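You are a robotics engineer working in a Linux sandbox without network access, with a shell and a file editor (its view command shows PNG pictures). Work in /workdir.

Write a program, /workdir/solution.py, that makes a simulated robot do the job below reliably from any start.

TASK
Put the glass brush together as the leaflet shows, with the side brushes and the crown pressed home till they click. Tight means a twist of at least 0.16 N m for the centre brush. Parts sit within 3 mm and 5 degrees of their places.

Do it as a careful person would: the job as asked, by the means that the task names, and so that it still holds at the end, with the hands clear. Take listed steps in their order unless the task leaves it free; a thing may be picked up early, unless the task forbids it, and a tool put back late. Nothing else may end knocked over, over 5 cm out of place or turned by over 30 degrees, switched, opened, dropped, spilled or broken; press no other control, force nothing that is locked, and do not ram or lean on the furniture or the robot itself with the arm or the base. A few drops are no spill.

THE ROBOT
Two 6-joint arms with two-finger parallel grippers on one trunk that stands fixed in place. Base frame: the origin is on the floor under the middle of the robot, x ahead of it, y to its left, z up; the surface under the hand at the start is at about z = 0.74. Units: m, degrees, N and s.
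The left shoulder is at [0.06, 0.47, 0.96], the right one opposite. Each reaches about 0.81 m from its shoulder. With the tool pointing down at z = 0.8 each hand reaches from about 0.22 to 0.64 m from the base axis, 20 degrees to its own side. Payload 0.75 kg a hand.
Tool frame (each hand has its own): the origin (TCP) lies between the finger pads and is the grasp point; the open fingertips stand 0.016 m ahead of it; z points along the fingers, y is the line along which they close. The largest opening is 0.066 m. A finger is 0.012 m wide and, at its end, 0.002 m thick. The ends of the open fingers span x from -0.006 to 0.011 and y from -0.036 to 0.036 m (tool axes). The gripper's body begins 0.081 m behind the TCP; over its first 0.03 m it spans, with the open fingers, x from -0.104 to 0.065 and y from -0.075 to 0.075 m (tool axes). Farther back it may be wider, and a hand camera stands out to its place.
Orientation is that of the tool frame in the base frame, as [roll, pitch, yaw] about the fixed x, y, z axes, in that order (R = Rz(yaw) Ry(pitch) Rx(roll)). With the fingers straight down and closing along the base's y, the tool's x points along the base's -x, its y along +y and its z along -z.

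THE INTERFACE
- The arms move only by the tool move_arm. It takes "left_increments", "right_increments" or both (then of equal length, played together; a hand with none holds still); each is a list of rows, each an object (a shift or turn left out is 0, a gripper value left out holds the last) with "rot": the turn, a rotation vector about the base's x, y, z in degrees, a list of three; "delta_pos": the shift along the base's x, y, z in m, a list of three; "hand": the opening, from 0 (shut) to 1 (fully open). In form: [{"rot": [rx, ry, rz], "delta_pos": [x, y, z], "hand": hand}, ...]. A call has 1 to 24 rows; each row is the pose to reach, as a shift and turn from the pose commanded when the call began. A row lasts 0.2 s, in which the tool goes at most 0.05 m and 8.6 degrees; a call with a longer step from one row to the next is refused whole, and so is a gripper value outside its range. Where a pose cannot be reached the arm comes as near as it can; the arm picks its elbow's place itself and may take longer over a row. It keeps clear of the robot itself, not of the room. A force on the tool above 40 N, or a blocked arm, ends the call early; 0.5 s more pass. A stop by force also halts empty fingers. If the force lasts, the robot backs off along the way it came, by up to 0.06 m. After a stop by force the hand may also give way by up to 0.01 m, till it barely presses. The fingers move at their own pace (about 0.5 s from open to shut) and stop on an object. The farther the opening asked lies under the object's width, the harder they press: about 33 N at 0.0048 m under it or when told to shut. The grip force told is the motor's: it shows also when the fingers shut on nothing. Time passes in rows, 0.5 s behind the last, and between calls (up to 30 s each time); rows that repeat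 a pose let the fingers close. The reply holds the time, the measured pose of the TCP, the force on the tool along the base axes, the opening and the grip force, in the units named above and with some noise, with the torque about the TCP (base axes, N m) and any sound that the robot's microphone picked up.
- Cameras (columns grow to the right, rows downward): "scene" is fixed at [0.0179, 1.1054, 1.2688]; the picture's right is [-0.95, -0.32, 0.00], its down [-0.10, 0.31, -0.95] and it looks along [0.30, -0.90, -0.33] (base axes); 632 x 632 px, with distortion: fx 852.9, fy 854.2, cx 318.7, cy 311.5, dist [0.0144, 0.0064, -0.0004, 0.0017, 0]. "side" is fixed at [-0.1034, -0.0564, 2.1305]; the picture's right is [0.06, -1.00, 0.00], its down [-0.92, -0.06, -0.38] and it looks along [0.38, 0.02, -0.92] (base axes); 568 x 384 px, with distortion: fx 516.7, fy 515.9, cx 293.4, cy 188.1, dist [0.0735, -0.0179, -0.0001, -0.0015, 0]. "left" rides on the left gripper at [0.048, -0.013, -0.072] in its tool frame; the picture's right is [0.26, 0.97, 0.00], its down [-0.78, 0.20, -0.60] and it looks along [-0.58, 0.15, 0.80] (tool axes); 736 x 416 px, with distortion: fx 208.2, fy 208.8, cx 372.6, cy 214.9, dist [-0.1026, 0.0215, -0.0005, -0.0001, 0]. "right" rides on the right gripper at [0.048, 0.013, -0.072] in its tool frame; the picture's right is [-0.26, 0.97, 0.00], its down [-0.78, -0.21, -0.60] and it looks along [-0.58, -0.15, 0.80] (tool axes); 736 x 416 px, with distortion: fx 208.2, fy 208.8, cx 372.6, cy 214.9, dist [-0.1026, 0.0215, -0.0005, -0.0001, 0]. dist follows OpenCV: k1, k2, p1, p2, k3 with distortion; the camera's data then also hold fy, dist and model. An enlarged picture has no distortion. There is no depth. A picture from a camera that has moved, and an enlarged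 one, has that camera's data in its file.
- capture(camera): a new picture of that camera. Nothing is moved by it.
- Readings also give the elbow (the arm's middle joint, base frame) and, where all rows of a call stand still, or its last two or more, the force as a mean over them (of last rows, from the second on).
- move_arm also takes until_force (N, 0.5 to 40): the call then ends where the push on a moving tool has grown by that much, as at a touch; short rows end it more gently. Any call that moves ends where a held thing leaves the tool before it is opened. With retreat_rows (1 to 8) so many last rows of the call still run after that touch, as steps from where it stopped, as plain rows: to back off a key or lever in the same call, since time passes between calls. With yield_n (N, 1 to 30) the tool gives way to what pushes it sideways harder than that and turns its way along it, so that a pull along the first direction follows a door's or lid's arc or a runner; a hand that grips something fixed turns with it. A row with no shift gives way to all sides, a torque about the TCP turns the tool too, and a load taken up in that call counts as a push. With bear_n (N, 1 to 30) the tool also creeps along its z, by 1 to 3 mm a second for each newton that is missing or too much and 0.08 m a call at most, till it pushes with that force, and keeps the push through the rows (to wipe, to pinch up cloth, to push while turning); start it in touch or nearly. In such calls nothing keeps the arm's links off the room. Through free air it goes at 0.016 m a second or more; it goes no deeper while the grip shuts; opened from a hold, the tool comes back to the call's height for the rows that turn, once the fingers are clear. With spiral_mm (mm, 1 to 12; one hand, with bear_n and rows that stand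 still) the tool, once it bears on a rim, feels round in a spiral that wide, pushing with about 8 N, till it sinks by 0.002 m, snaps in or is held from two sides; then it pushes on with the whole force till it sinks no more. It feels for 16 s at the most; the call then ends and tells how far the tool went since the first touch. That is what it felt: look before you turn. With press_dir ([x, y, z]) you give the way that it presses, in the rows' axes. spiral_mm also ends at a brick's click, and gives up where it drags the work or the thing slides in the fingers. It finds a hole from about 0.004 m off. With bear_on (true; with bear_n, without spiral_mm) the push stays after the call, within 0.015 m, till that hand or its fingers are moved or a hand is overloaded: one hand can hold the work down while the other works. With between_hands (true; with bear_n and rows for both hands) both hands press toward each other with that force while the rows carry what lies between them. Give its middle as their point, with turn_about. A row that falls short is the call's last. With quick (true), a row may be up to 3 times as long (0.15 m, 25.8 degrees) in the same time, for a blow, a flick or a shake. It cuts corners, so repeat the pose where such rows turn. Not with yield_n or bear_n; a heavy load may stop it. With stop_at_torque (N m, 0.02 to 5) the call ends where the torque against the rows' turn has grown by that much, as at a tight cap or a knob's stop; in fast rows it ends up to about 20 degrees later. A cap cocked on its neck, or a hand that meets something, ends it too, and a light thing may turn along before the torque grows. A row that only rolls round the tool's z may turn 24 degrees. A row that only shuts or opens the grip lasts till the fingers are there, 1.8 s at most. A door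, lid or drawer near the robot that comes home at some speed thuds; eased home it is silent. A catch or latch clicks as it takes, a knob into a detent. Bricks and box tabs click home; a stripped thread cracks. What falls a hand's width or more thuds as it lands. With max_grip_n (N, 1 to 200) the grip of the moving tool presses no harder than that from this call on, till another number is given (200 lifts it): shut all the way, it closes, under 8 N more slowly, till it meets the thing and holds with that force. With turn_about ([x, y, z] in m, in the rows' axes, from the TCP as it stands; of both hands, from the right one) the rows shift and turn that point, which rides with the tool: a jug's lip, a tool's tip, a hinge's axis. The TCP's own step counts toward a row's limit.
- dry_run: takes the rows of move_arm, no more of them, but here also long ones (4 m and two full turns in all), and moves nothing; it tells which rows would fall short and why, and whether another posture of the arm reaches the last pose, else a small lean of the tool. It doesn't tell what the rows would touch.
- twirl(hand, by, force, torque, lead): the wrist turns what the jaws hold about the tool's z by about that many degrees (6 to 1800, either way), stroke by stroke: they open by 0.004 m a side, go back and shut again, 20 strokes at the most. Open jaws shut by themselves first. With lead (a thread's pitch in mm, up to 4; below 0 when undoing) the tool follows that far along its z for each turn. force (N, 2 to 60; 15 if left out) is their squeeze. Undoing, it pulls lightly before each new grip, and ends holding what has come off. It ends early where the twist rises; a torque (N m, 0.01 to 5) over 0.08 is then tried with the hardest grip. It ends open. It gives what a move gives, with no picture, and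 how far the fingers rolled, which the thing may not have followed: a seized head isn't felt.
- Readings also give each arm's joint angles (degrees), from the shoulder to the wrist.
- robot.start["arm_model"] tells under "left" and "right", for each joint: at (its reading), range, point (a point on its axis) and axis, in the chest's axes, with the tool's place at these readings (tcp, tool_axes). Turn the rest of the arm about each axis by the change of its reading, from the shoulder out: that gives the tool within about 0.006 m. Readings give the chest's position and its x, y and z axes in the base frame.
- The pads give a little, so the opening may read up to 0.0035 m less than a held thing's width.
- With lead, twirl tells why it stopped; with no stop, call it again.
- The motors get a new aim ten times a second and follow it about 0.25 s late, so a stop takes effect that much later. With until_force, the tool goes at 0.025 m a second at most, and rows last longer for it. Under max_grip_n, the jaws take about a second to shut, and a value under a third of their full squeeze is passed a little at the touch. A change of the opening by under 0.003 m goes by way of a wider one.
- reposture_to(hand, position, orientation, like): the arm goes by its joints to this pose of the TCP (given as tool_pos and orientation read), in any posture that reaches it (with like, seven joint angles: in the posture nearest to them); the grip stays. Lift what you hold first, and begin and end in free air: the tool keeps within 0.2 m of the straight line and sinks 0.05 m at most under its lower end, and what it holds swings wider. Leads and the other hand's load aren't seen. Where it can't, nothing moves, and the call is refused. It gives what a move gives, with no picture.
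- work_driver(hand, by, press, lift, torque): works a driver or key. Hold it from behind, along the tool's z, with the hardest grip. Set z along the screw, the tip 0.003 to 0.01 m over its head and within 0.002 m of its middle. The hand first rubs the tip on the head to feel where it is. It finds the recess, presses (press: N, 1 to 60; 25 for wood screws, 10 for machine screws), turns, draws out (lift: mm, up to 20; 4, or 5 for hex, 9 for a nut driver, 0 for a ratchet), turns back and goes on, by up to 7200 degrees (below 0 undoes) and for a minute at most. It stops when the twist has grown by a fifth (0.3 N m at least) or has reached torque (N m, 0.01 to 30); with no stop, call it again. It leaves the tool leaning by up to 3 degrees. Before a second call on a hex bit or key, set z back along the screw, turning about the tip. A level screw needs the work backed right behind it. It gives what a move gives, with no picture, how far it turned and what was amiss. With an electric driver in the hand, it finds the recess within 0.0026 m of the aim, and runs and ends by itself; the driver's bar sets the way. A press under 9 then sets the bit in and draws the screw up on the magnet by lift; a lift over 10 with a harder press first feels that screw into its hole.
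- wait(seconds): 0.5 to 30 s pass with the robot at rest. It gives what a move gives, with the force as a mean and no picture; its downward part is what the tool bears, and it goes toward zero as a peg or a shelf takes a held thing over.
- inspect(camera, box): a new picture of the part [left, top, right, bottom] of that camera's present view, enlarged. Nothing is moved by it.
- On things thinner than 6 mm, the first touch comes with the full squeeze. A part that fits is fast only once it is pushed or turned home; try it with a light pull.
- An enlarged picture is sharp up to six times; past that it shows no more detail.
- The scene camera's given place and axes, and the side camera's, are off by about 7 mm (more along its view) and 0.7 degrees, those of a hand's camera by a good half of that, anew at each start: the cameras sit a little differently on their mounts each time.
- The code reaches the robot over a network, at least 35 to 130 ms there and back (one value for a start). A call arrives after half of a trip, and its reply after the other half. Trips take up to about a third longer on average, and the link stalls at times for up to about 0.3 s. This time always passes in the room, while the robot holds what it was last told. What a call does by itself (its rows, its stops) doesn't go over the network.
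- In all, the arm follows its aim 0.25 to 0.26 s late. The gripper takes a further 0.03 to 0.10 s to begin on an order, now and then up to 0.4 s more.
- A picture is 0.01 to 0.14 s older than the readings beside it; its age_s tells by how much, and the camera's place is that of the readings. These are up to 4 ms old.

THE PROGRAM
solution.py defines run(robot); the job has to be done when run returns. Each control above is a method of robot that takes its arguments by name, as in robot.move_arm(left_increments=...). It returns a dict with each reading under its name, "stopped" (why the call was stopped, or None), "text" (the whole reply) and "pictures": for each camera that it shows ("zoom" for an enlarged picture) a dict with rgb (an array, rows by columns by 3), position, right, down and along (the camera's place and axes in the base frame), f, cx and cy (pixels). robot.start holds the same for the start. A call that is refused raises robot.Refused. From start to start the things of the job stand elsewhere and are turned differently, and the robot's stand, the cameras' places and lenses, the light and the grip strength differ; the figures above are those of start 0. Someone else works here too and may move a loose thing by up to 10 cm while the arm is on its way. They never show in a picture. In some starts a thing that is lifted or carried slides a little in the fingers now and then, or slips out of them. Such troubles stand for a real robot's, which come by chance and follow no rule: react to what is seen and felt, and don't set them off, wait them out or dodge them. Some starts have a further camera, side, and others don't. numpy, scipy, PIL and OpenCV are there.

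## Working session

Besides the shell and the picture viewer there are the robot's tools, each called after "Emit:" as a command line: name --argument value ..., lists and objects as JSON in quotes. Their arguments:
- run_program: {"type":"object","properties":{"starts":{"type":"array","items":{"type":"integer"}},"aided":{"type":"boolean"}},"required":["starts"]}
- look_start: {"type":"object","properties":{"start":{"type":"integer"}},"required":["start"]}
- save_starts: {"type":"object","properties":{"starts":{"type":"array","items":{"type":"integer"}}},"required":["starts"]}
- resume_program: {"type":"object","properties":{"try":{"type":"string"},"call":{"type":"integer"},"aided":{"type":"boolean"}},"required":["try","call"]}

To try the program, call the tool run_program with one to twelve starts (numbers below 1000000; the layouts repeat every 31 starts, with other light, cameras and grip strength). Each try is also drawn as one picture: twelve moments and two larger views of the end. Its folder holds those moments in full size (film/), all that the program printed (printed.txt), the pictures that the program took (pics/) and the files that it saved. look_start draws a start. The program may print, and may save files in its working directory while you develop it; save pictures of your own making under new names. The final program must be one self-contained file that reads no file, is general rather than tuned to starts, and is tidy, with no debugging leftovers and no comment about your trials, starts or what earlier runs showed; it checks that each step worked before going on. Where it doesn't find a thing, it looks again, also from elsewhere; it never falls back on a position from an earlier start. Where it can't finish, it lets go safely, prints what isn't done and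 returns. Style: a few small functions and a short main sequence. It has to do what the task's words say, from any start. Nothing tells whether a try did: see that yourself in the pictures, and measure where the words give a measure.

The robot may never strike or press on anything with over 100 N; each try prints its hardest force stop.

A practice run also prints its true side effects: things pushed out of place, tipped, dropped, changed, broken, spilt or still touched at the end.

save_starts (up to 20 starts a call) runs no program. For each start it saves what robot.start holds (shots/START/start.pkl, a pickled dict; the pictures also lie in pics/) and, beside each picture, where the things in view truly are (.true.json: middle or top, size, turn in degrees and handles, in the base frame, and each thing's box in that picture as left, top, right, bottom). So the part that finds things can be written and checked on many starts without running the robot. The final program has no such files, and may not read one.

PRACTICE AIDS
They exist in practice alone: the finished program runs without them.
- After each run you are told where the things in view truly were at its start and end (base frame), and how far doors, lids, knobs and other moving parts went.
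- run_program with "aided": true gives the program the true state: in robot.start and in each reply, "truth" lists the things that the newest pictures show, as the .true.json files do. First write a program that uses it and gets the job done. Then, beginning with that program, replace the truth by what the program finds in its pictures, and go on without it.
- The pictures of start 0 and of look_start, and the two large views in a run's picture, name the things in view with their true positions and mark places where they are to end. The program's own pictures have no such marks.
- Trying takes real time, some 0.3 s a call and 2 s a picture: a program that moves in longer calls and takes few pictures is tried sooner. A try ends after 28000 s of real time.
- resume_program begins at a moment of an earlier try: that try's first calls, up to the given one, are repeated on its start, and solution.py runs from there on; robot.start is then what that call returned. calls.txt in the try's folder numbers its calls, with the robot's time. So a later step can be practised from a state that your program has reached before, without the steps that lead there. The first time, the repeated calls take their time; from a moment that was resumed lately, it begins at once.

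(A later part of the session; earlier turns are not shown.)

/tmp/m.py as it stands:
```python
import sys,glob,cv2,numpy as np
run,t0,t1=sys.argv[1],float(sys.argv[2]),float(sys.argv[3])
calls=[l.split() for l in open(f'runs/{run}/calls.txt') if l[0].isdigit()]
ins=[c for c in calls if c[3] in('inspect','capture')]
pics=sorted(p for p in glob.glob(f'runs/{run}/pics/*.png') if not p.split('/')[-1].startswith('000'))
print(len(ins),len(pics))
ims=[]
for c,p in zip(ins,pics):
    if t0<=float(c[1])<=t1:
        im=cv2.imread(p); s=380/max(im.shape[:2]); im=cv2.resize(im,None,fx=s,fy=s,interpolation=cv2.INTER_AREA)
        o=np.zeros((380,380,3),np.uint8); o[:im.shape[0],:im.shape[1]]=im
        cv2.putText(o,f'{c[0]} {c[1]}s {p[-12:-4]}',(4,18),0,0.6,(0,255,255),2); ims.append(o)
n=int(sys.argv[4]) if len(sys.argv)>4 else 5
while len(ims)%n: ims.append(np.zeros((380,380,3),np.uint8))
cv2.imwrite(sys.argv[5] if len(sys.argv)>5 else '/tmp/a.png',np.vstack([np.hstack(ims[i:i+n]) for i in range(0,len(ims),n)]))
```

Emit:
run_program --starts '[56,60,58,55,104,96,82,112,31,44,53,67]'

```text
start 56: the program ran to its end; ended at 1750 s after 612 calls; force stops 0; side effects: none; picture: runs/038_start56/film.png
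truly, at the start (base frame, m): brush base middle [0.344, -0.005, 0.763], turned -89.0 degrees; guide ring middle [0.424, -0.37, 0.753], turned 33.0 degrees; centre brush middle [0.315, -0.146, 0.827], turned 83.0 degrees; crown brush middle [0.323, -0.22, 0.767], turned -38.0 degrees; side brush middle [0.357, 0.374, 0.819], turned 61.0 degrees; side brush middle [0.474, 0.174, 0.819], turned 149.0 degrees; side brush middle [0.309, 0.223, 0.771], turned -143.0 degrees; side brush middle [0.33, 0.128, 0.819], turned -179.0 degrees; side brush board middle [0.335, 0.24, 0.753], turned -90.0 degrees; centre brush board middle [0.335, -0.29, 0.752], turned -90.0 degrees; glass brush leaflet middle [0.632, 0.116, 0.873], turned -94.0 degrees
truly, at the end (base frame, m): brush base middle [0.344, -0.005, 0.763], turned -94.0 degrees; guide ring middle [0.345, -0.005, 0.908], turned 86.0 degrees; centre brush middle [0.344, -0.005, 0.857], turned 72.0 degrees; crown brush middle [0.344, -0.005, 0.951], turned -150.0 degrees; side brush middle [0.307, 0.039, 0.843], turned 19.0 degrees; side brush middle [0.388, 0.032, 0.843], turned 39.0 degrees; side brush middle [0.3, -0.043, 0.843], turned -105.0 degrees; side brush middle [0.382, -0.049, 0.843], turned -123.0 degrees; centre brush board middle [0.335, -0.29, 0.752], turned -90.0 degrees; side brush board middle [0.334, 0.24, 0.753], turned -90.0 degrees
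The centre brush is mounted.
The crown is mounted.
The red brush is mounted.
The red brush is mounted.
The blue brush is mounted.
The blue brush is mounted.
The guide ring is mounted.

start 60: the program ran to its end; ended at 1804 s after 641 calls; force stops 0; side effects: none; picture: runs/038_start60/film.png
truly, at the start (base frame, m): brush base middle [0.438, -0.027, 0.763], turned 173.0 degrees; guide ring middle [0.458, -0.408, 0.754], turned -119.0 degrees; centre brush middle [0.429, -0.18, 0.827], turned -46.0 degrees; crown brush middle [0.314, -0.202, 0.759], turned 86.0 degrees; side brush middle [0.347, 0.19, 0.771], turned 88.0 degrees; side brush middle [0.397, 0.305, 0.819], turned 47.0 degrees; side brush middle [0.512, 0.127, 0.819], turned -48.0 degrees; side brush middle [0.491, 0.227, 0.771], turned 142.0 degrees; side brush board middle [0.404, 0.188, 0.753], turned -88.0 degrees; glass brush leaflet middle [0.69, -0.127, 0.873], turned -99.0 degrees; centre brush board middle [0.386, -0.382, 0.752], turned -103.0 degrees
truly, at the end (base frame, m): brush base middle [0.437, -0.026, 0.763], turned 174.0 degrees; guide ring middle [0.437, -0.026, 0.908], turned -6.0 degrees; centre brush middle [0.437, -0.026, 0.857], turned -31.0 degrees; crown brush middle [0.437, -0.026, 0.951], turned -20.0 degrees; side brush middle [0.392, -0.062, 0.843], turned 143.0 degrees; side brush middle [0.401, 0.019, 0.843], turned 26.0 degrees; side brush middle [0.473, -0.072, 0.843], turned -107.0 degrees; side brush middle [0.482, 0.01, 0.843], turned 9.0 degrees; centre brush board middle [0.386, -0.382, 0.752], turned -103.0 degrees; side brush board middle [0.403, 0.188, 0.753], turned -88.0 degrees
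The centre brush is mounted.
The crown is mounted.
The red brush is mounted.
The red brush is mounted.
The blue brush is mounted.
The blue brush is mounted.
The guide ring is mounted.

start 58: the program ran to its end; ended at 1987 s after 692 calls; force stops 0; side effects: none; picture: runs/038_start58/film.png
truly, at the start (base frame, m): brush base middle [0.427, -0.05, 0.763], turned -133.0 degrees; guide ring middle [0.375, -0.44, 0.754], turned 180.0 degrees; centre brush middle [0.398, -0.253, 0.835], turned 20.0 degrees; crown brush middle [0.528, -0.243, 0.759], turned 99.0 degrees; side brush middle [0.344, 0.179, 0.771], turned -80.0 degrees; side brush middle [0.531, 0.23, 0.763], turned 150.0 degrees; side brush middle [0.474, 0.321, 0.819], turned 6.0 degrees; side brush middle [0.387, 0.334, 0.763], turned 72.0 degrees; side brush board middle [0.386, 0.19, 0.753], turned -90.0 degrees; centre brush board middle [0.372, -0.356, 0.752], turned -82.0 degrees
truly, at the end (base frame, m): brush base middle [0.427, -0.049, 0.763], turned -133.0 degrees; guide ring middle [0.428, -0.049, 0.908], turned 137.0 degrees; centre brush middle [0.427, -0.049, 0.857], turned 22.0 degrees; crown brush middle [0.427, -0.049, 0.951], turned 82.0 degrees; side brush middle [0.429, -0.107, 0.843], turned 72.0 degrees; side brush middle [0.485, -0.047, 0.843], turned 40.0 degrees; side brush middle [0.369, -0.051, 0.843], turned -132.0 degrees; side brush middle [0.425, 0.009, 0.843], turned 144.0 degrees; centre brush board middle [0.372, -0.356, 0.752], turned -82.0 degrees; side brush board middle [0.386, 0.189, 0.753], turned -89.0 degrees
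The centre brush is mounted.
Trouble: the crown has moved.
The crown is mounted.
The red brush is mounted.
The red brush is mounted.
Trouble: the blue brush is not where it was seen.
The blue brush is mounted.
The blue brush is mounted.
The guide ring is mounted.

start 55: the program ran to its end; ended at 1625 s after 578 calls; force stops 0; side effects: none; picture: runs/038_start55/film.png
truly, at the start (base frame, m): brush base middle [0.419, -0.012, 0.763], turned -86.0 degrees; guide ring middle [0.347, -0.414, 0.754], turned 62.0 degrees; centre brush middle [0.304, -0.19, 0.835], turned 23.0 degrees; crown brush middle [0.499, -0.155, 0.759], turned -113.0 degrees; side brush middle [0.334, 0.129, 0.819], turned -112.0 degrees; side brush middle [0.371, 0.305, 0.771], turned 5.0 degrees; side brush middle [0.336, 0.383, 0.819], turned 120.0 degrees; side brush middle [0.483, 0.296, 0.819], turned 151.0 degrees; centre brush board middle [0.328, -0.289, 0.752], turned -78.0 degrees; side brush board middle [0.385, 0.24, 0.753], turned -90.0 degrees; glass brush leaflet middle [0.691, -0.089, 0.873], turned -86.0 degrees
truly, at the end (base frame, m): brush base middle [0.417, -0.01, 0.763], turned -87.0 degrees; guide ring middle [0.418, -0.01, 0.908], turned -87.0 degrees; centre brush middle [0.417, -0.01, 0.857], turned -49.0 degrees; crown brush middle [0.417, -0.01, 0.951], turned -95.0 degrees; side brush middle [0.46, -0.049, 0.843], turned -76.0 degrees; side brush middle [0.378, -0.053, 0.843], turned -163.0 degrees; side brush middle [0.456, 0.033, 0.843], turned -125.0 degrees; side brush middle [0.374, 0.029, 0.843], turned 127.0 degrees; centre brush board middle [0.328, -0.289, 0.752], turned -78.0 degrees; side brush board middle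 [0.384, 0.24, 0.753], turned -90.0 degrees
The centre brush is mounted.
The crown is mounted.
The red brush is mounted.
The red brush is mounted.
The blue brush is mounted.
The blue brush is mounted.
The guide ring is mounted.

start 104: the program ran to its end; ended at 1662 s after 597 calls; force stops 0; side effects: none; picture: runs/038_start104/film.png
truly, at the start (base frame, m): brush base middle [0.39, -0.009, 0.763], turned 4.0 degrees; guide ring middle [0.535, -0.359, 0.754], turned -152.0 degrees; centre brush middle [0.479, -0.163, 0.835], turned -91.0 degrees; crown brush middle [0.518, 0.029, 0.759], turned 95.0 degrees; side brush middle [0.374, 0.331, 0.771], turned -93.0 degrees; side brush middle [0.572, 0.335, 0.819], turned -114.0 degrees; side brush middle [0.529, 0.208, 0.771], turned -162.0 degrees; side brush middle [0.554, 0.097, 0.819], turned 122.0 degrees; side brush board middle [0.45, 0.245, 0.753], turned -92.0 degrees; centre brush board middle [0.444, -0.29, 0.752], turned -85.0 degrees
truly, at the end (base frame, m): brush base middle [0.389, -0.009, 0.763], turned 4.0 degrees; guide ring middle [0.39, -0.008, 0.908], turned -86.0 degrees; centre brush middle [0.389, -0.009, 0.857], turned -77.0 degrees; crown brush middle [0.389, -0.009, 0.951], turned 53.0 degrees; side brush middle [0.352, -0.053, 0.843], turned -175.0 degrees; side brush middle [0.345, 0.029, 0.843], turned -137.0 degrees; side brush middle [0.433, -0.047, 0.843], turned 12.0 degrees; side brush middle [0.427, 0.035, 0.843], turned 52.0 degrees; centre brush board middle [0.444, -0.29, 0.752], turned -85.0 degrees; side brush board middle [0.45, 0.244, 0.753], turned -92.0 degrees
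The centre brush is mounted.
The crown is mounted.
The red brush is mounted.
The red brush is mounted.
The blue brush is mounted.
The blue brush is mounted.
The guide ring is mounted.

start 96: the program ran to its end; ended at 1644 s after 591 calls; force stops 0; side effects: none; picture: runs/038_start96/film.png
truly, at the start (base frame, m): brush base middle [0.405, -0.11, 0.763], turned -90.0 degrees; guide ring middle [0.337, -0.546, 0.752], turned -36.0 degrees; centre brush middle [0.413, -0.314, 0.835], turned 1.0 degrees; crown brush middle [0.462, -0.238, 0.759], turned 109.0 degrees; side brush middle [0.416, 0.244, 0.819], turned -63.0 degrees; side brush middle [0.467, 0.164, 0.771], turned -30.0 degrees; side brush middle [0.467, 0.041, 0.77], turned 158.0 degrees; side brush middle [0.354, 0.023, 0.819], turned -21.0 degrees; side brush board middle [0.385, 0.14, 0.753], turned -90.0 degrees; centre brush board middle [0.387, -0.411, 0.752], turned -105.0 degrees; glass brush leaflet middle [0.677, -0.2, 0.873], turned -82.0 degrees
truly, at the end (base frame, m): brush base middle [0.402, -0.104, 0.763], turned -94.0 degrees; guide ring middle [0.402, -0.104, 0.908], turned -94.0 degrees; centre brush middle [0.402, -0.104, 0.857], turned 13.0 degrees; crown brush middle [0.402, -0.104, 0.951], turned 124.0 degrees; side brush middle [0.365, -0.06, 0.843], turned -12.0 degrees; side brush middle [0.446, -0.066, 0.843], turned -19.0 degrees; side brush middle [0.359, -0.142, 0.843], turned 170.0 degrees; side brush middle [0.44, -0.148, 0.843], turned 55.0 degrees; centre brush board middle [0.387, -0.411, 0.752], turned -105.0 degrees
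The centre brush is mounted.
The crown is mounted.
The red brush is mounted.
The red brush is mounted.
The blue brush is mounted.
The blue brush is mounted.
The guide ring is mounted.

start 82: the program ran to its end; ended at 1765 s after 638 calls; force stops 0; side effects: none; picture: runs/038_start82/film.png
truly, at the start (base frame, m): brush base middle [0.452, -0.023, 0.763], turned -92.0 degrees; guide ring middle [0.415, -0.388, 0.754], turned 123.0 degrees; centre brush middle [0.574, -0.172, 0.827], turned 144.0 degrees; crown brush middle [0.408, -0.134, 0.757], turned 169.0 degrees; side brush middle [0.409, 0.134, 0.819], turned -72.0 degrees; side brush middle [0.466, 0.227, 0.771], turned -75.0 degrees; side brush middle [0.58, 0.171, 0.819], turned -86.0 degrees; side brush middle [0.474, 0.37, 0.819], turned -2.0 degrees; centre brush board middle [0.435, -0.29, 0.752], turned -90.0 degrees; side brush board middle [0.435, 0.24, 0.753], turned -90.0 degrees; glass brush leaflet middle [0.735, -0.039, 0.873], turned -93.0 degrees
truly, at the end (base frame, m): brush base middle [0.449, -0.019, 0.763], turned -94.0 degrees; guide ring middle [0.449, -0.02, 0.908], turned -94.0 degrees; centre brush middle [0.449, -0.019, 0.857], turned 161.0 degrees; crown brush middle [0.449, -0.019, 0.951], turned 167.0 degrees; side brush middle [0.487, -0.064, 0.843], turned -31.0 degrees; side brush middle [0.405, -0.057, 0.843], turned -122.0 degrees; side brush middle [0.494, 0.018, 0.843], turned -160.0 degrees; side brush middle [0.412, 0.025, 0.843], turned -39.0 degrees; centre brush board middle [0.435, -0.29, 0.752], turned -90.0 degrees; side brush board middle [0.435, 0.24, 0.753], turned -90.0 degrees
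The centre brush is mounted.
The crown is mounted.
The red brush is mounted.
The red brush is mounted.
The blue brush is mounted.
The blue brush is mounted.
The guide ring is mounted.

start 112: the program ran to its end; ended at 1676 s after 600 calls; force stops 0; side effects: none; picture: runs/038_start112/film.png
truly, at the start (base frame, m): brush base middle [0.362, -0.155, 0.763], turned -106.0 degrees; guide ring middle [0.457, -0.529, 0.752], turned -19.0 degrees; centre brush middle [0.565, -0.267, 0.767], turned -20.0 degrees; crown brush middle [0.316, -0.422, 0.767], turned -81.0 degrees; side brush middle [0.517, -0.106, 0.763], turned 12.0 degrees; side brush middle [0.363, 0.203, 0.819], turned 66.0 degrees; side brush middle [0.393, 0.119, 0.771], turned -38.0 degrees; side brush middle [0.574, 0.028, 0.763], turned -49.0 degrees; side brush board middle [0.402, 0.079, 0.753], turned -91.0 degrees; centre brush board middle [0.368, -0.454, 0.752], turned -81.0 degrees; glass brush leaflet middle [0.701, -0.2, 0.873], turned -100.0 degrees
truly, at the end (base frame, m): brush base middle [0.362, -0.155, 0.763], turned -106.0 degrees; guide ring middle [0.362, -0.155, 0.908], turned 164.0 degrees; centre brush middle [0.362, -0.155, 0.857], turned 20.0 degrees; crown brush middle [0.362, -0.155, 0.951], turned -148.0 degrees; side brush middle [0.334, -0.105, 0.843], turned -29.0 degrees; side brush middle [0.413, -0.128, 0.843], turned 117.0 degrees; side brush middle [0.311, -0.183, 0.843], turned 17.0 degrees; side brush middle [0.39, -0.206, 0.843], turned -45.0 degrees; centre brush board middle [0.368, -0.454, 0.752], turned -81.0 degrees
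The centre brush is mounted.
The crown is mounted.
The red brush is mounted.
Trouble: the right arm was stopped: stopped in row 9 (right hand): the held thing left the tool; the commanded pose is now the measured one.
The red brush is mounted.
The blue brush is mounted.
The blue brush is mounted.
The guide ring is mounted.

start 31: the program ran to its end; ended at 1872 s after 645 calls; force stops 0; side effects: none; picture: runs/038_start31/film.png
truly, at the start (base frame, m): brush base middle [0.444, -0.076, 0.763], turned -86.0 degrees; guide ring middle [0.478, -0.444, 0.754], turned 84.0 degrees; centre brush middle [0.563, -0.223, 0.827], turned 56.0 degrees; crown brush middle [0.352, -0.223, 0.767], turned 101.0 degrees; side brush middle [0.363, 0.31, 0.819], turned -31.0 degrees; side brush middle [0.526, 0.063, 0.819], turned -153.0 degrees; side brush middle [0.341, 0.023, 0.763], turned 79.0 degrees; side brush middle [0.411, 0.2, 0.771], turned 98.0 degrees; side brush board middle [0.433, 0.185, 0.753], turned -92.0 degrees; centre brush board middle [0.435, -0.34, 0.752], turned -90.0 degrees
truly, at the end (base frame, m): brush base middle [0.444, -0.075, 0.763], turned -85.0 degrees; guide ring middle [0.444, -0.074, 0.908], turned -175.0 degrees; centre brush middle [0.444, -0.075, 0.857], turned 77.0 degrees; crown brush middle [0.444, -0.075, 0.951], turned -137.0 degrees; side brush middle [0.399, -0.037, 0.843], turned 55.0 degrees; side brush middle [0.481, -0.03, 0.843], turned 179.0 degrees; side brush middle [0.406, -0.119, 0.843], turned 65.0 degrees; side brush middle [0.488, -0.112, 0.843], turned 42.0 degrees; centre brush board middle [0.435, -0.34, 0.752], turned -90.0 degrees; side brush board middle [0.433, 0.185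, 0.753], turned -92.0 degrees
The centre brush is mounted.
The crown is mounted.
The red brush is mounted.
Trouble: the red brush is not where it was seen.
The red brush is mounted.
The blue brush is mounted.
The blue brush is mounted.
The guide ring is mounted.

start 44: the program ran to its end; ended at 1727 s after 610 calls; force stops 0; side effects: none; picture: runs/038_start44/film.png
truly, at the start (base frame, m): brush base middle [0.405, -0.06, 0.763], turned -90.0 degrees; guide ring middle [0.455, -0.412, 0.754], turned -170.0 degrees; centre brush middle [0.545, -0.287, 0.827], turned -9.0 degrees; crown brush middle [0.317, -0.196, 0.759], turned -129.0 degrees; side brush middle [0.471, 0.151, 0.819], turned -94.0 degrees; side brush middle [0.47, 0.066, 0.819], turned 76.0 degrees; side brush middle [0.491, 0.243, 0.819], turned 167.0 degrees; side brush middle [0.392, 0.278, 0.771], turned 166.0 degrees; side brush board middle [0.375, 0.206, 0.753], turned -93.0 degrees; centre brush board middle [0.385, -0.34, 0.752], turned -90.0 degrees
truly, at the end (base frame, m): brush base middle [0.405, -0.06, 0.763], turned -90.0 degrees; guide ring middle [0.405, -0.059, 0.908], turned -90.0 degrees; centre brush middle [0.405, -0.06, 0.857], turned -2.0 degrees; crown brush middle [0.405, -0.06, 0.951], turned 27.0 degrees; side brush middle [0.364, -0.018, 0.843], turned -103.0 degrees; side brush middle [0.446, -0.019, 0.843], turned 53.0 degrees; side brush middle [0.364, -0.1, 0.843], turned -130.0 degrees; side brush middle [0.446, -0.101, 0.843], turned 95.0 degrees; centre brush board middle [0.382, -0.338, 0.752], turned -89.0 degrees; side brush board middle [0.375, 0.206, 0.753], turned -93.0 degrees
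The centre brush is mounted.
The crown is mounted.
The red brush is mounted.
The red brush is mounted.
The blue brush is mounted.
The blue brush is mounted.
The guide ring is mounted.

start 53: the program ran to its end; ended at 1599 s after 576 calls; force stops 0; side effects: none; picture: runs/038_start53/film.png
truly, at the start (base frame, m): brush base middle [0.42, -0.056, 0.763], turned 177.0 degrees; guide ring middle [0.378, -0.48, 0.753], turned 41.0 degrees; centre brush middle [0.417, -0.124, 0.791], turned -147.0 degrees; crown brush middle [0.502, -0.327, 0.757], turned 86.0 degrees; side brush middle [0.502, 0.222, 0.819], turned 128.0 degrees; side brush middle [0.336, 0.186, 0.771], turned -78.0 degrees; side brush middle [0.357, 0.077, 0.819], turned -166.0 degrees; side brush middle [0.459, 0.311, 0.819], turned -174.0 degrees; side brush board middle [0.383, 0.184, 0.753], turned -94.0 degrees; centre brush board middle [0.374, -0.342, 0.752], turned -90.0 degrees; glass brush leaflet middle [0.686, -0.003, 0.873], turned -83.0 degrees
truly, at the end (base frame, m): brush base middle [0.42, -0.054, 0.763], turned 177.0 degrees; guide ring middle [0.421, -0.054, 0.908], turned 177.0 degrees; centre brush middle [0.42, -0.054, 0.857], turned 133.0 degrees; crown brush middle [0.42, -0.054, 0.951], turned 180.0 degrees; side brush middle [0.377, -0.093, 0.843], turned 67.0 degrees; side brush middle [0.459, -0.098, 0.843], turned 37.0 degrees; side brush middle [0.382, -0.011, 0.843], turned -173.0 degrees; side brush middle [0.464, -0.016, 0.843], turned -162.0 degrees; centre brush board middle [0.374, -0.342, 0.752], turned -90.0 degrees; side brush board middle [0.383, 0.184, 0.753], turned -94.0 degrees
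The centre brush is mounted.
The crown is mounted.
The red brush is mounted.
The red brush is mounted.
The blue brush is mounted.
The blue brush is mounted.
The guide ring is mounted.

start 67: the program ran to its end; ended at 1542 s after 559 calls; force stops 0; side effects: none; picture: runs/038_start67/film.png
truly, at the start (base frame, m): brush base middle [0.355, -0.06, 0.763], turned -90.0 degrees; guide ring middle [0.359, -0.392, 0.754], turned 67.0 degrees; centre brush middle [0.442, -0.201, 0.827], turned 101.0 degrees; crown brush middle [0.272, -0.192, 0.759], turned 44.0 degrees; side brush middle [0.44, 0.151, 0.819], turned -19.0 degrees; side brush middle [0.448, 0.283, 0.819], turned -53.0 degrees; side brush middle [0.302, 0.064, 0.819], turned 81.0 degrees; side brush middle [0.351, 0.283, 0.771], turned 102.0 degrees; side brush board middle [0.338, 0.202, 0.753], turned -88.0 degrees; centre brush board middle [0.389, -0.389, 0.752], turned -105.0 degrees; glass brush leaflet middle [0.642, -0.095, 0.873], turned -85.0 degrees
truly, at the end (base frame, m): brush base middle [0.355, -0.06, 0.763], turned -90.0 degrees; guide ring middle [0.356, -0.061, 0.908], turned -91.0 degrees; centre brush middle [0.355, -0.06, 0.857], turned 122.0 degrees; crown brush middle [0.355, -0.06, 0.951], turned 46.0 degrees; side brush middle [0.315, -0.019, 0.843], turned -16.0 degrees; side brush middle [0.397, -0.02, 0.843], turned 161.0 degrees; side brush middle [0.314, -0.101, 0.843], turned 60.0 degrees; side brush middle [0.396, -0.102, 0.843], turned 1.0 degrees; centre brush board middle [0.389, -0.389, 0.752], turned -105.0 degrees; side brush board middle [0.338, 0.202, 0.753], turned -88.0 degrees
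The centre brush is mounted.
The crown is mounted.
The red brush is mounted.
The red brush is mounted.
The blue brush is mounted.
The blue brush is mounted.
The guide ring is mounted.
```

View /workdir/runs/038_start58/film.png

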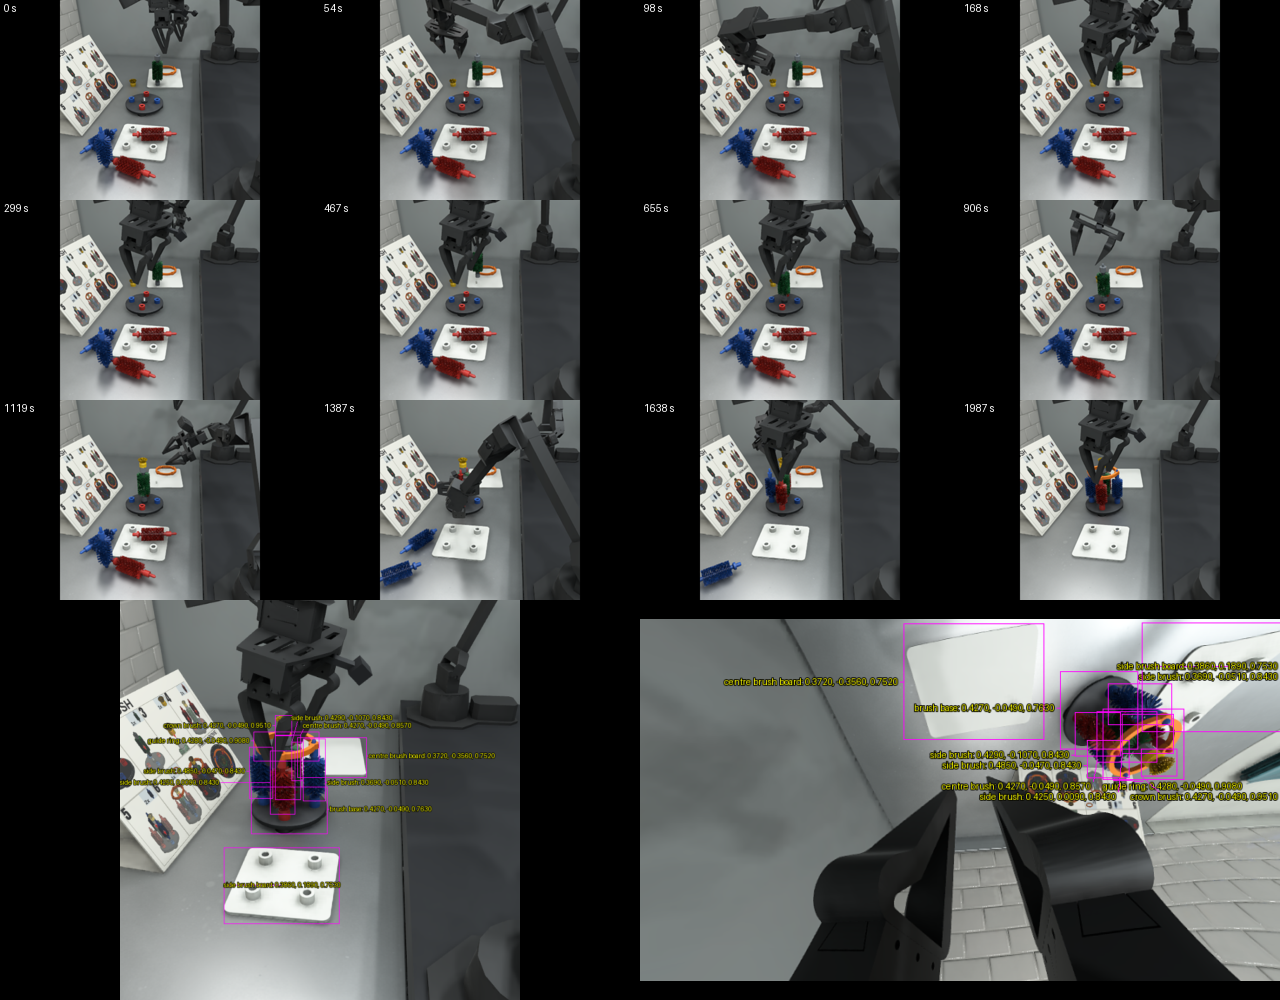

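View /workdir/runs/038_start112/film.png

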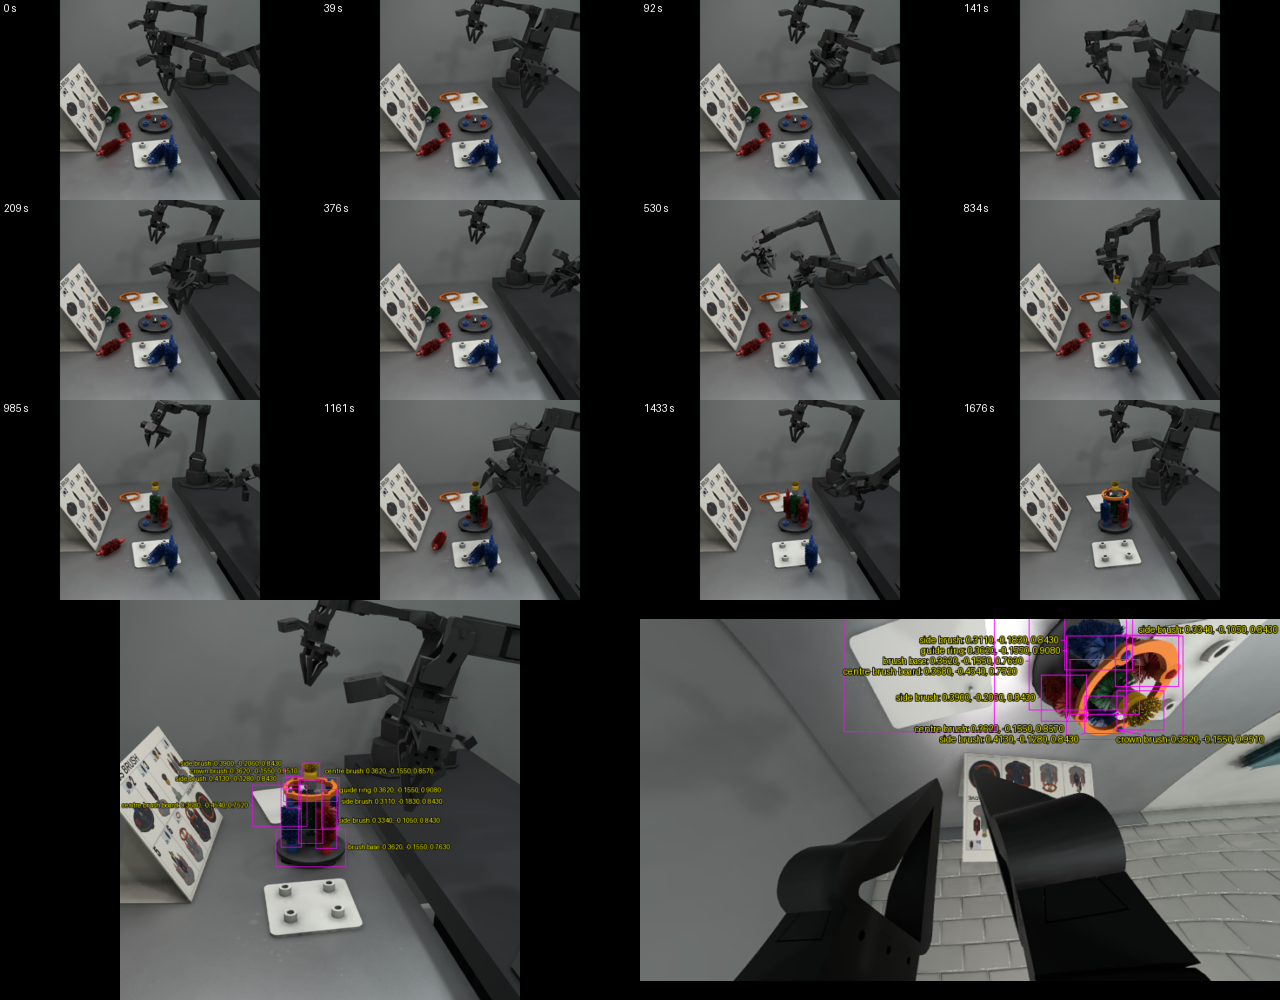

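View /workdir/runs/038_start31/film.png

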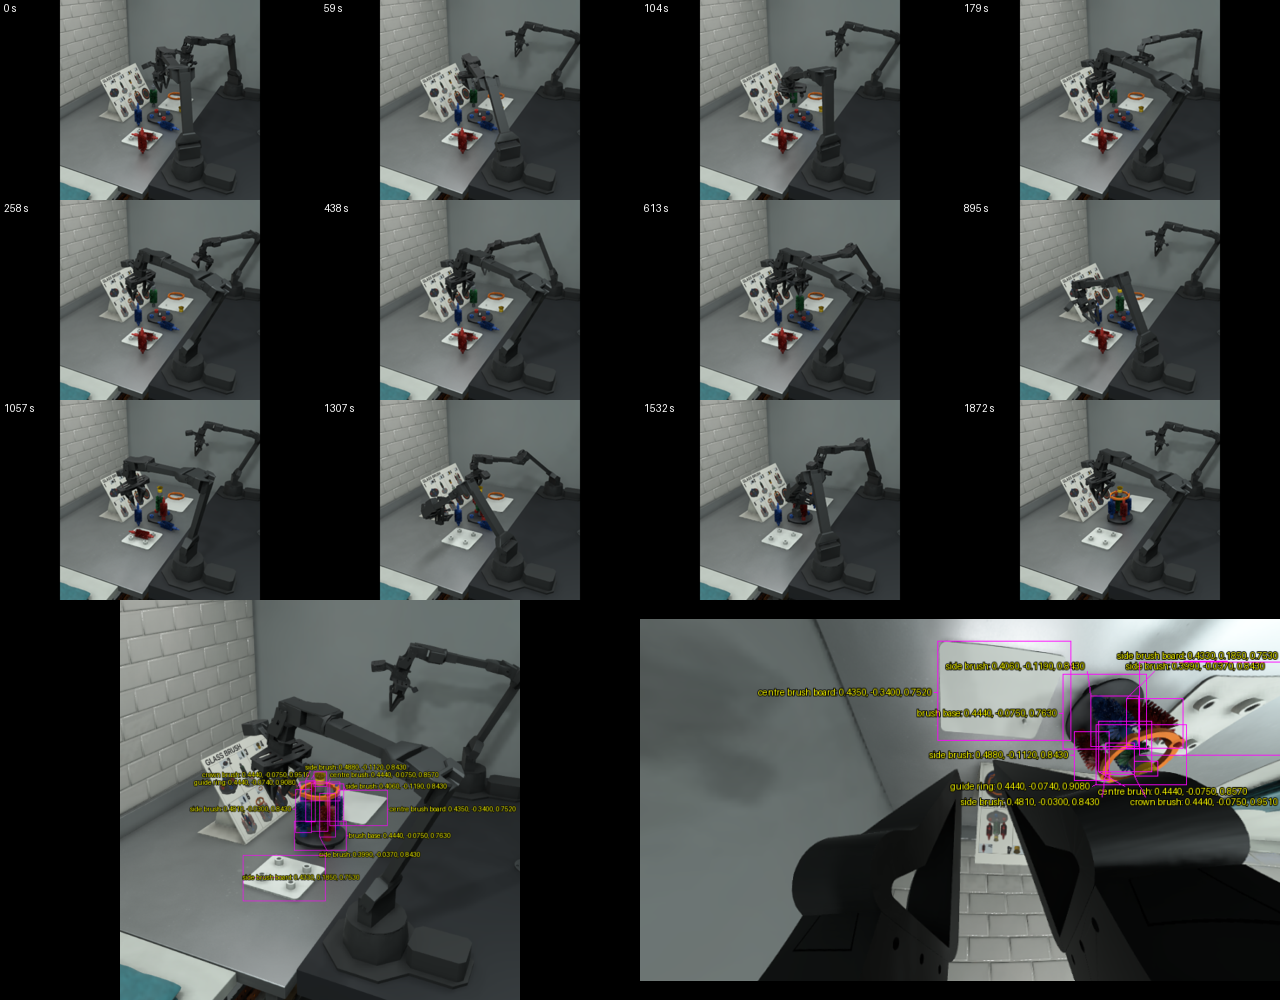

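```bash
cd /workdir; python3 - <<'E'
import cv2,glob,numpy as np
ims=[]
for s in [56,60,58,55,104,96,82,112,31,44,53,67]:
    f=sorted(glob.glob(f'runs/038_start{s}/film/*.png'))
    pair=[cv2.resize(cv2.imread(p),(320,320),interpolation=cv2.INTER_AREA) for p in (f[0],f[-1])]
    im=np.hstack(pair); cv2.putText(im,str(s),(4,22),0,0.8,(0,255,255),2); ims.append(im)
cv2.imwrite('/tmp/a.png',np.vstack([np.hstack(ims[i:i+3]) for i in range(0,12,3)]))
E
```

```text
(no output)
```

View /tmp/a.png

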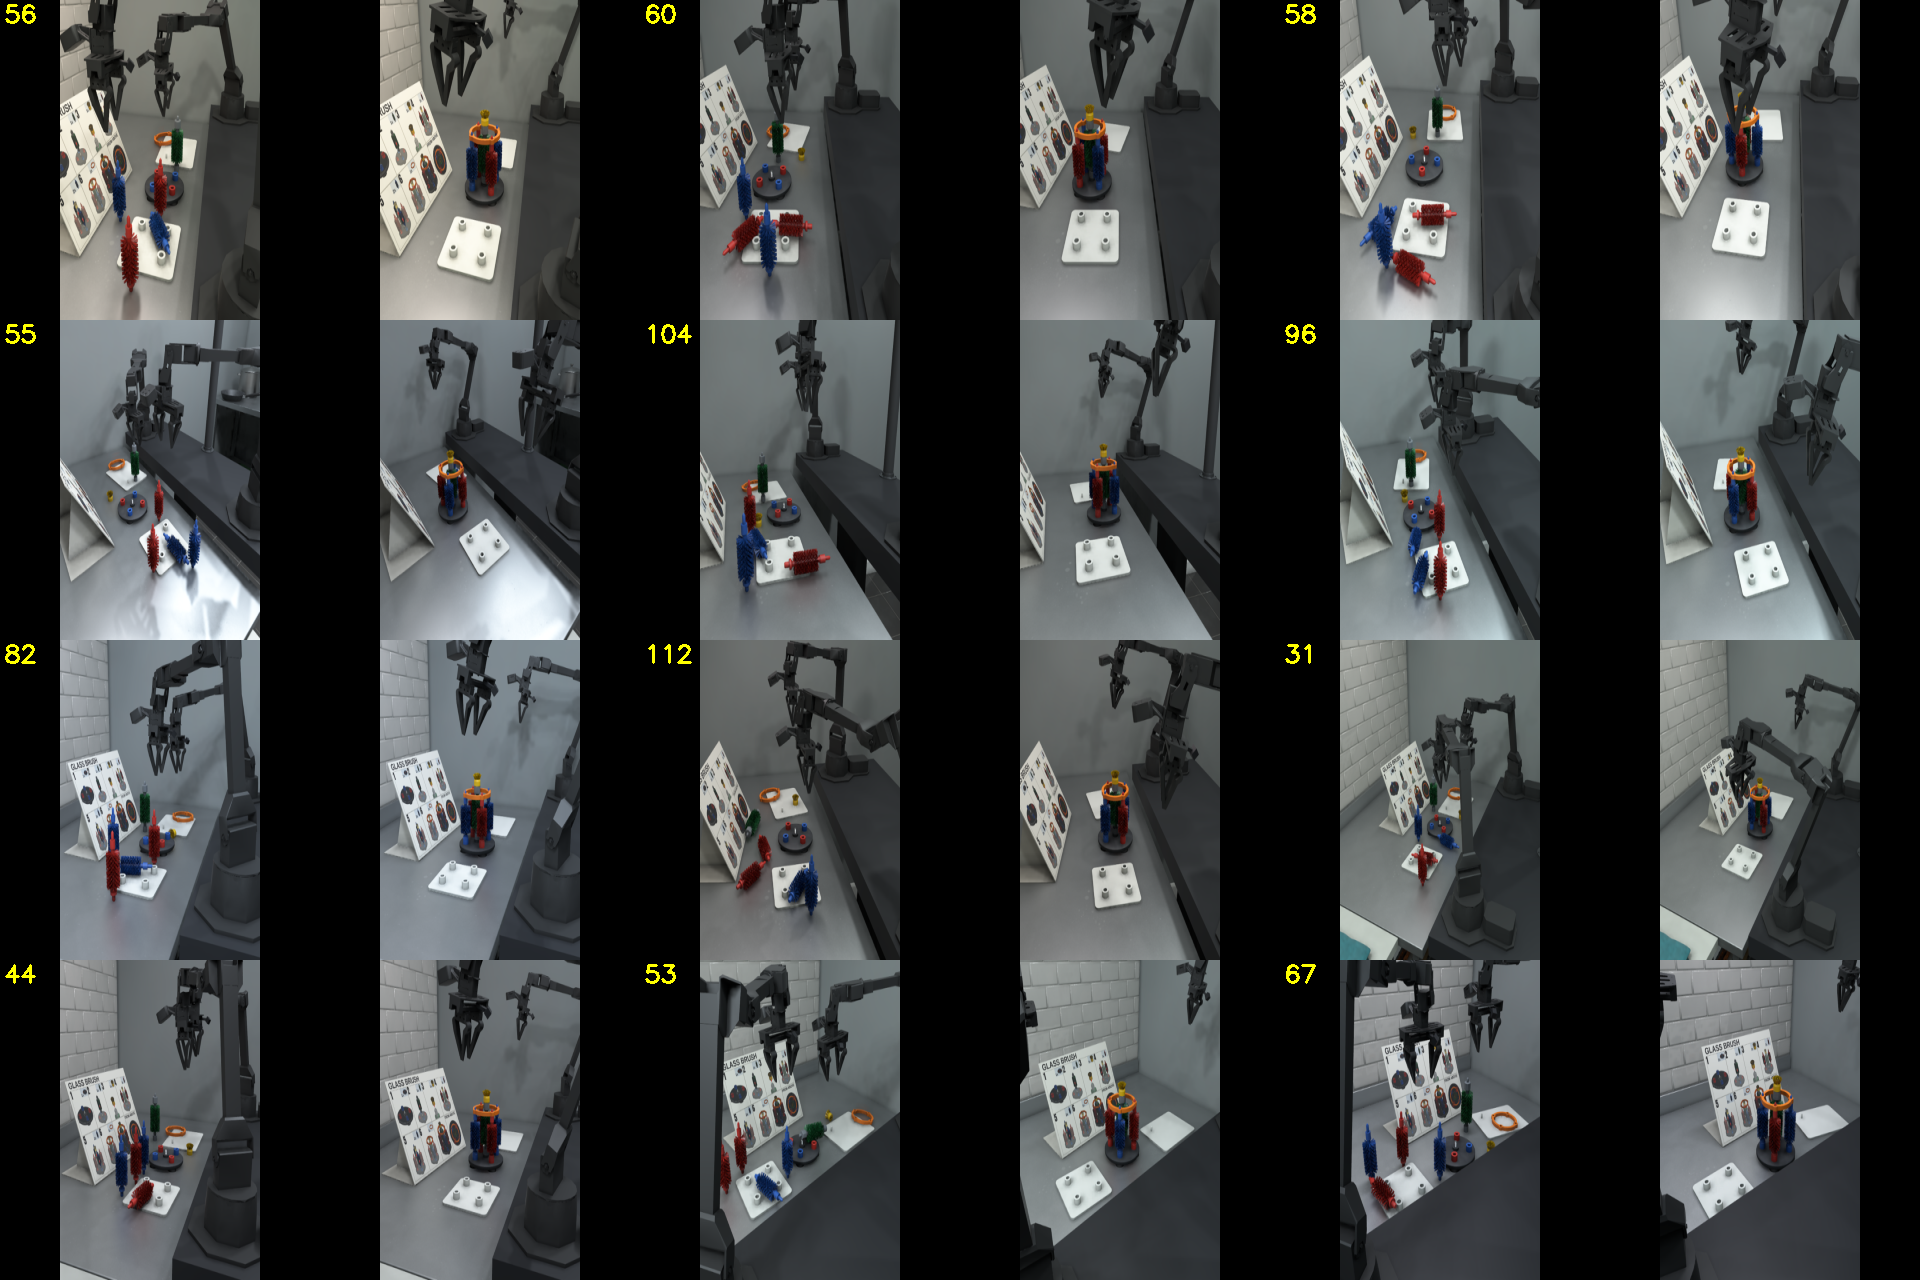

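```bash
cd /workdir; sed -i 's/np.zeros((380,380,3)/np.zeros((220,380,3)/g; s/o\[:im.shape\[0\],:im.shape\[1\]\]=im/im=im[:220]; o[:im.shape[0],:im.shape[1]]=im/' /tmp/m.py; python3 /tmp/m.py 038_start58 1100 1450 5 /tmp/a.png; python3 /tmp/m.py 038_start31 860 1130 5 /tmp/b.png
```

```text
134 134
126 126
```

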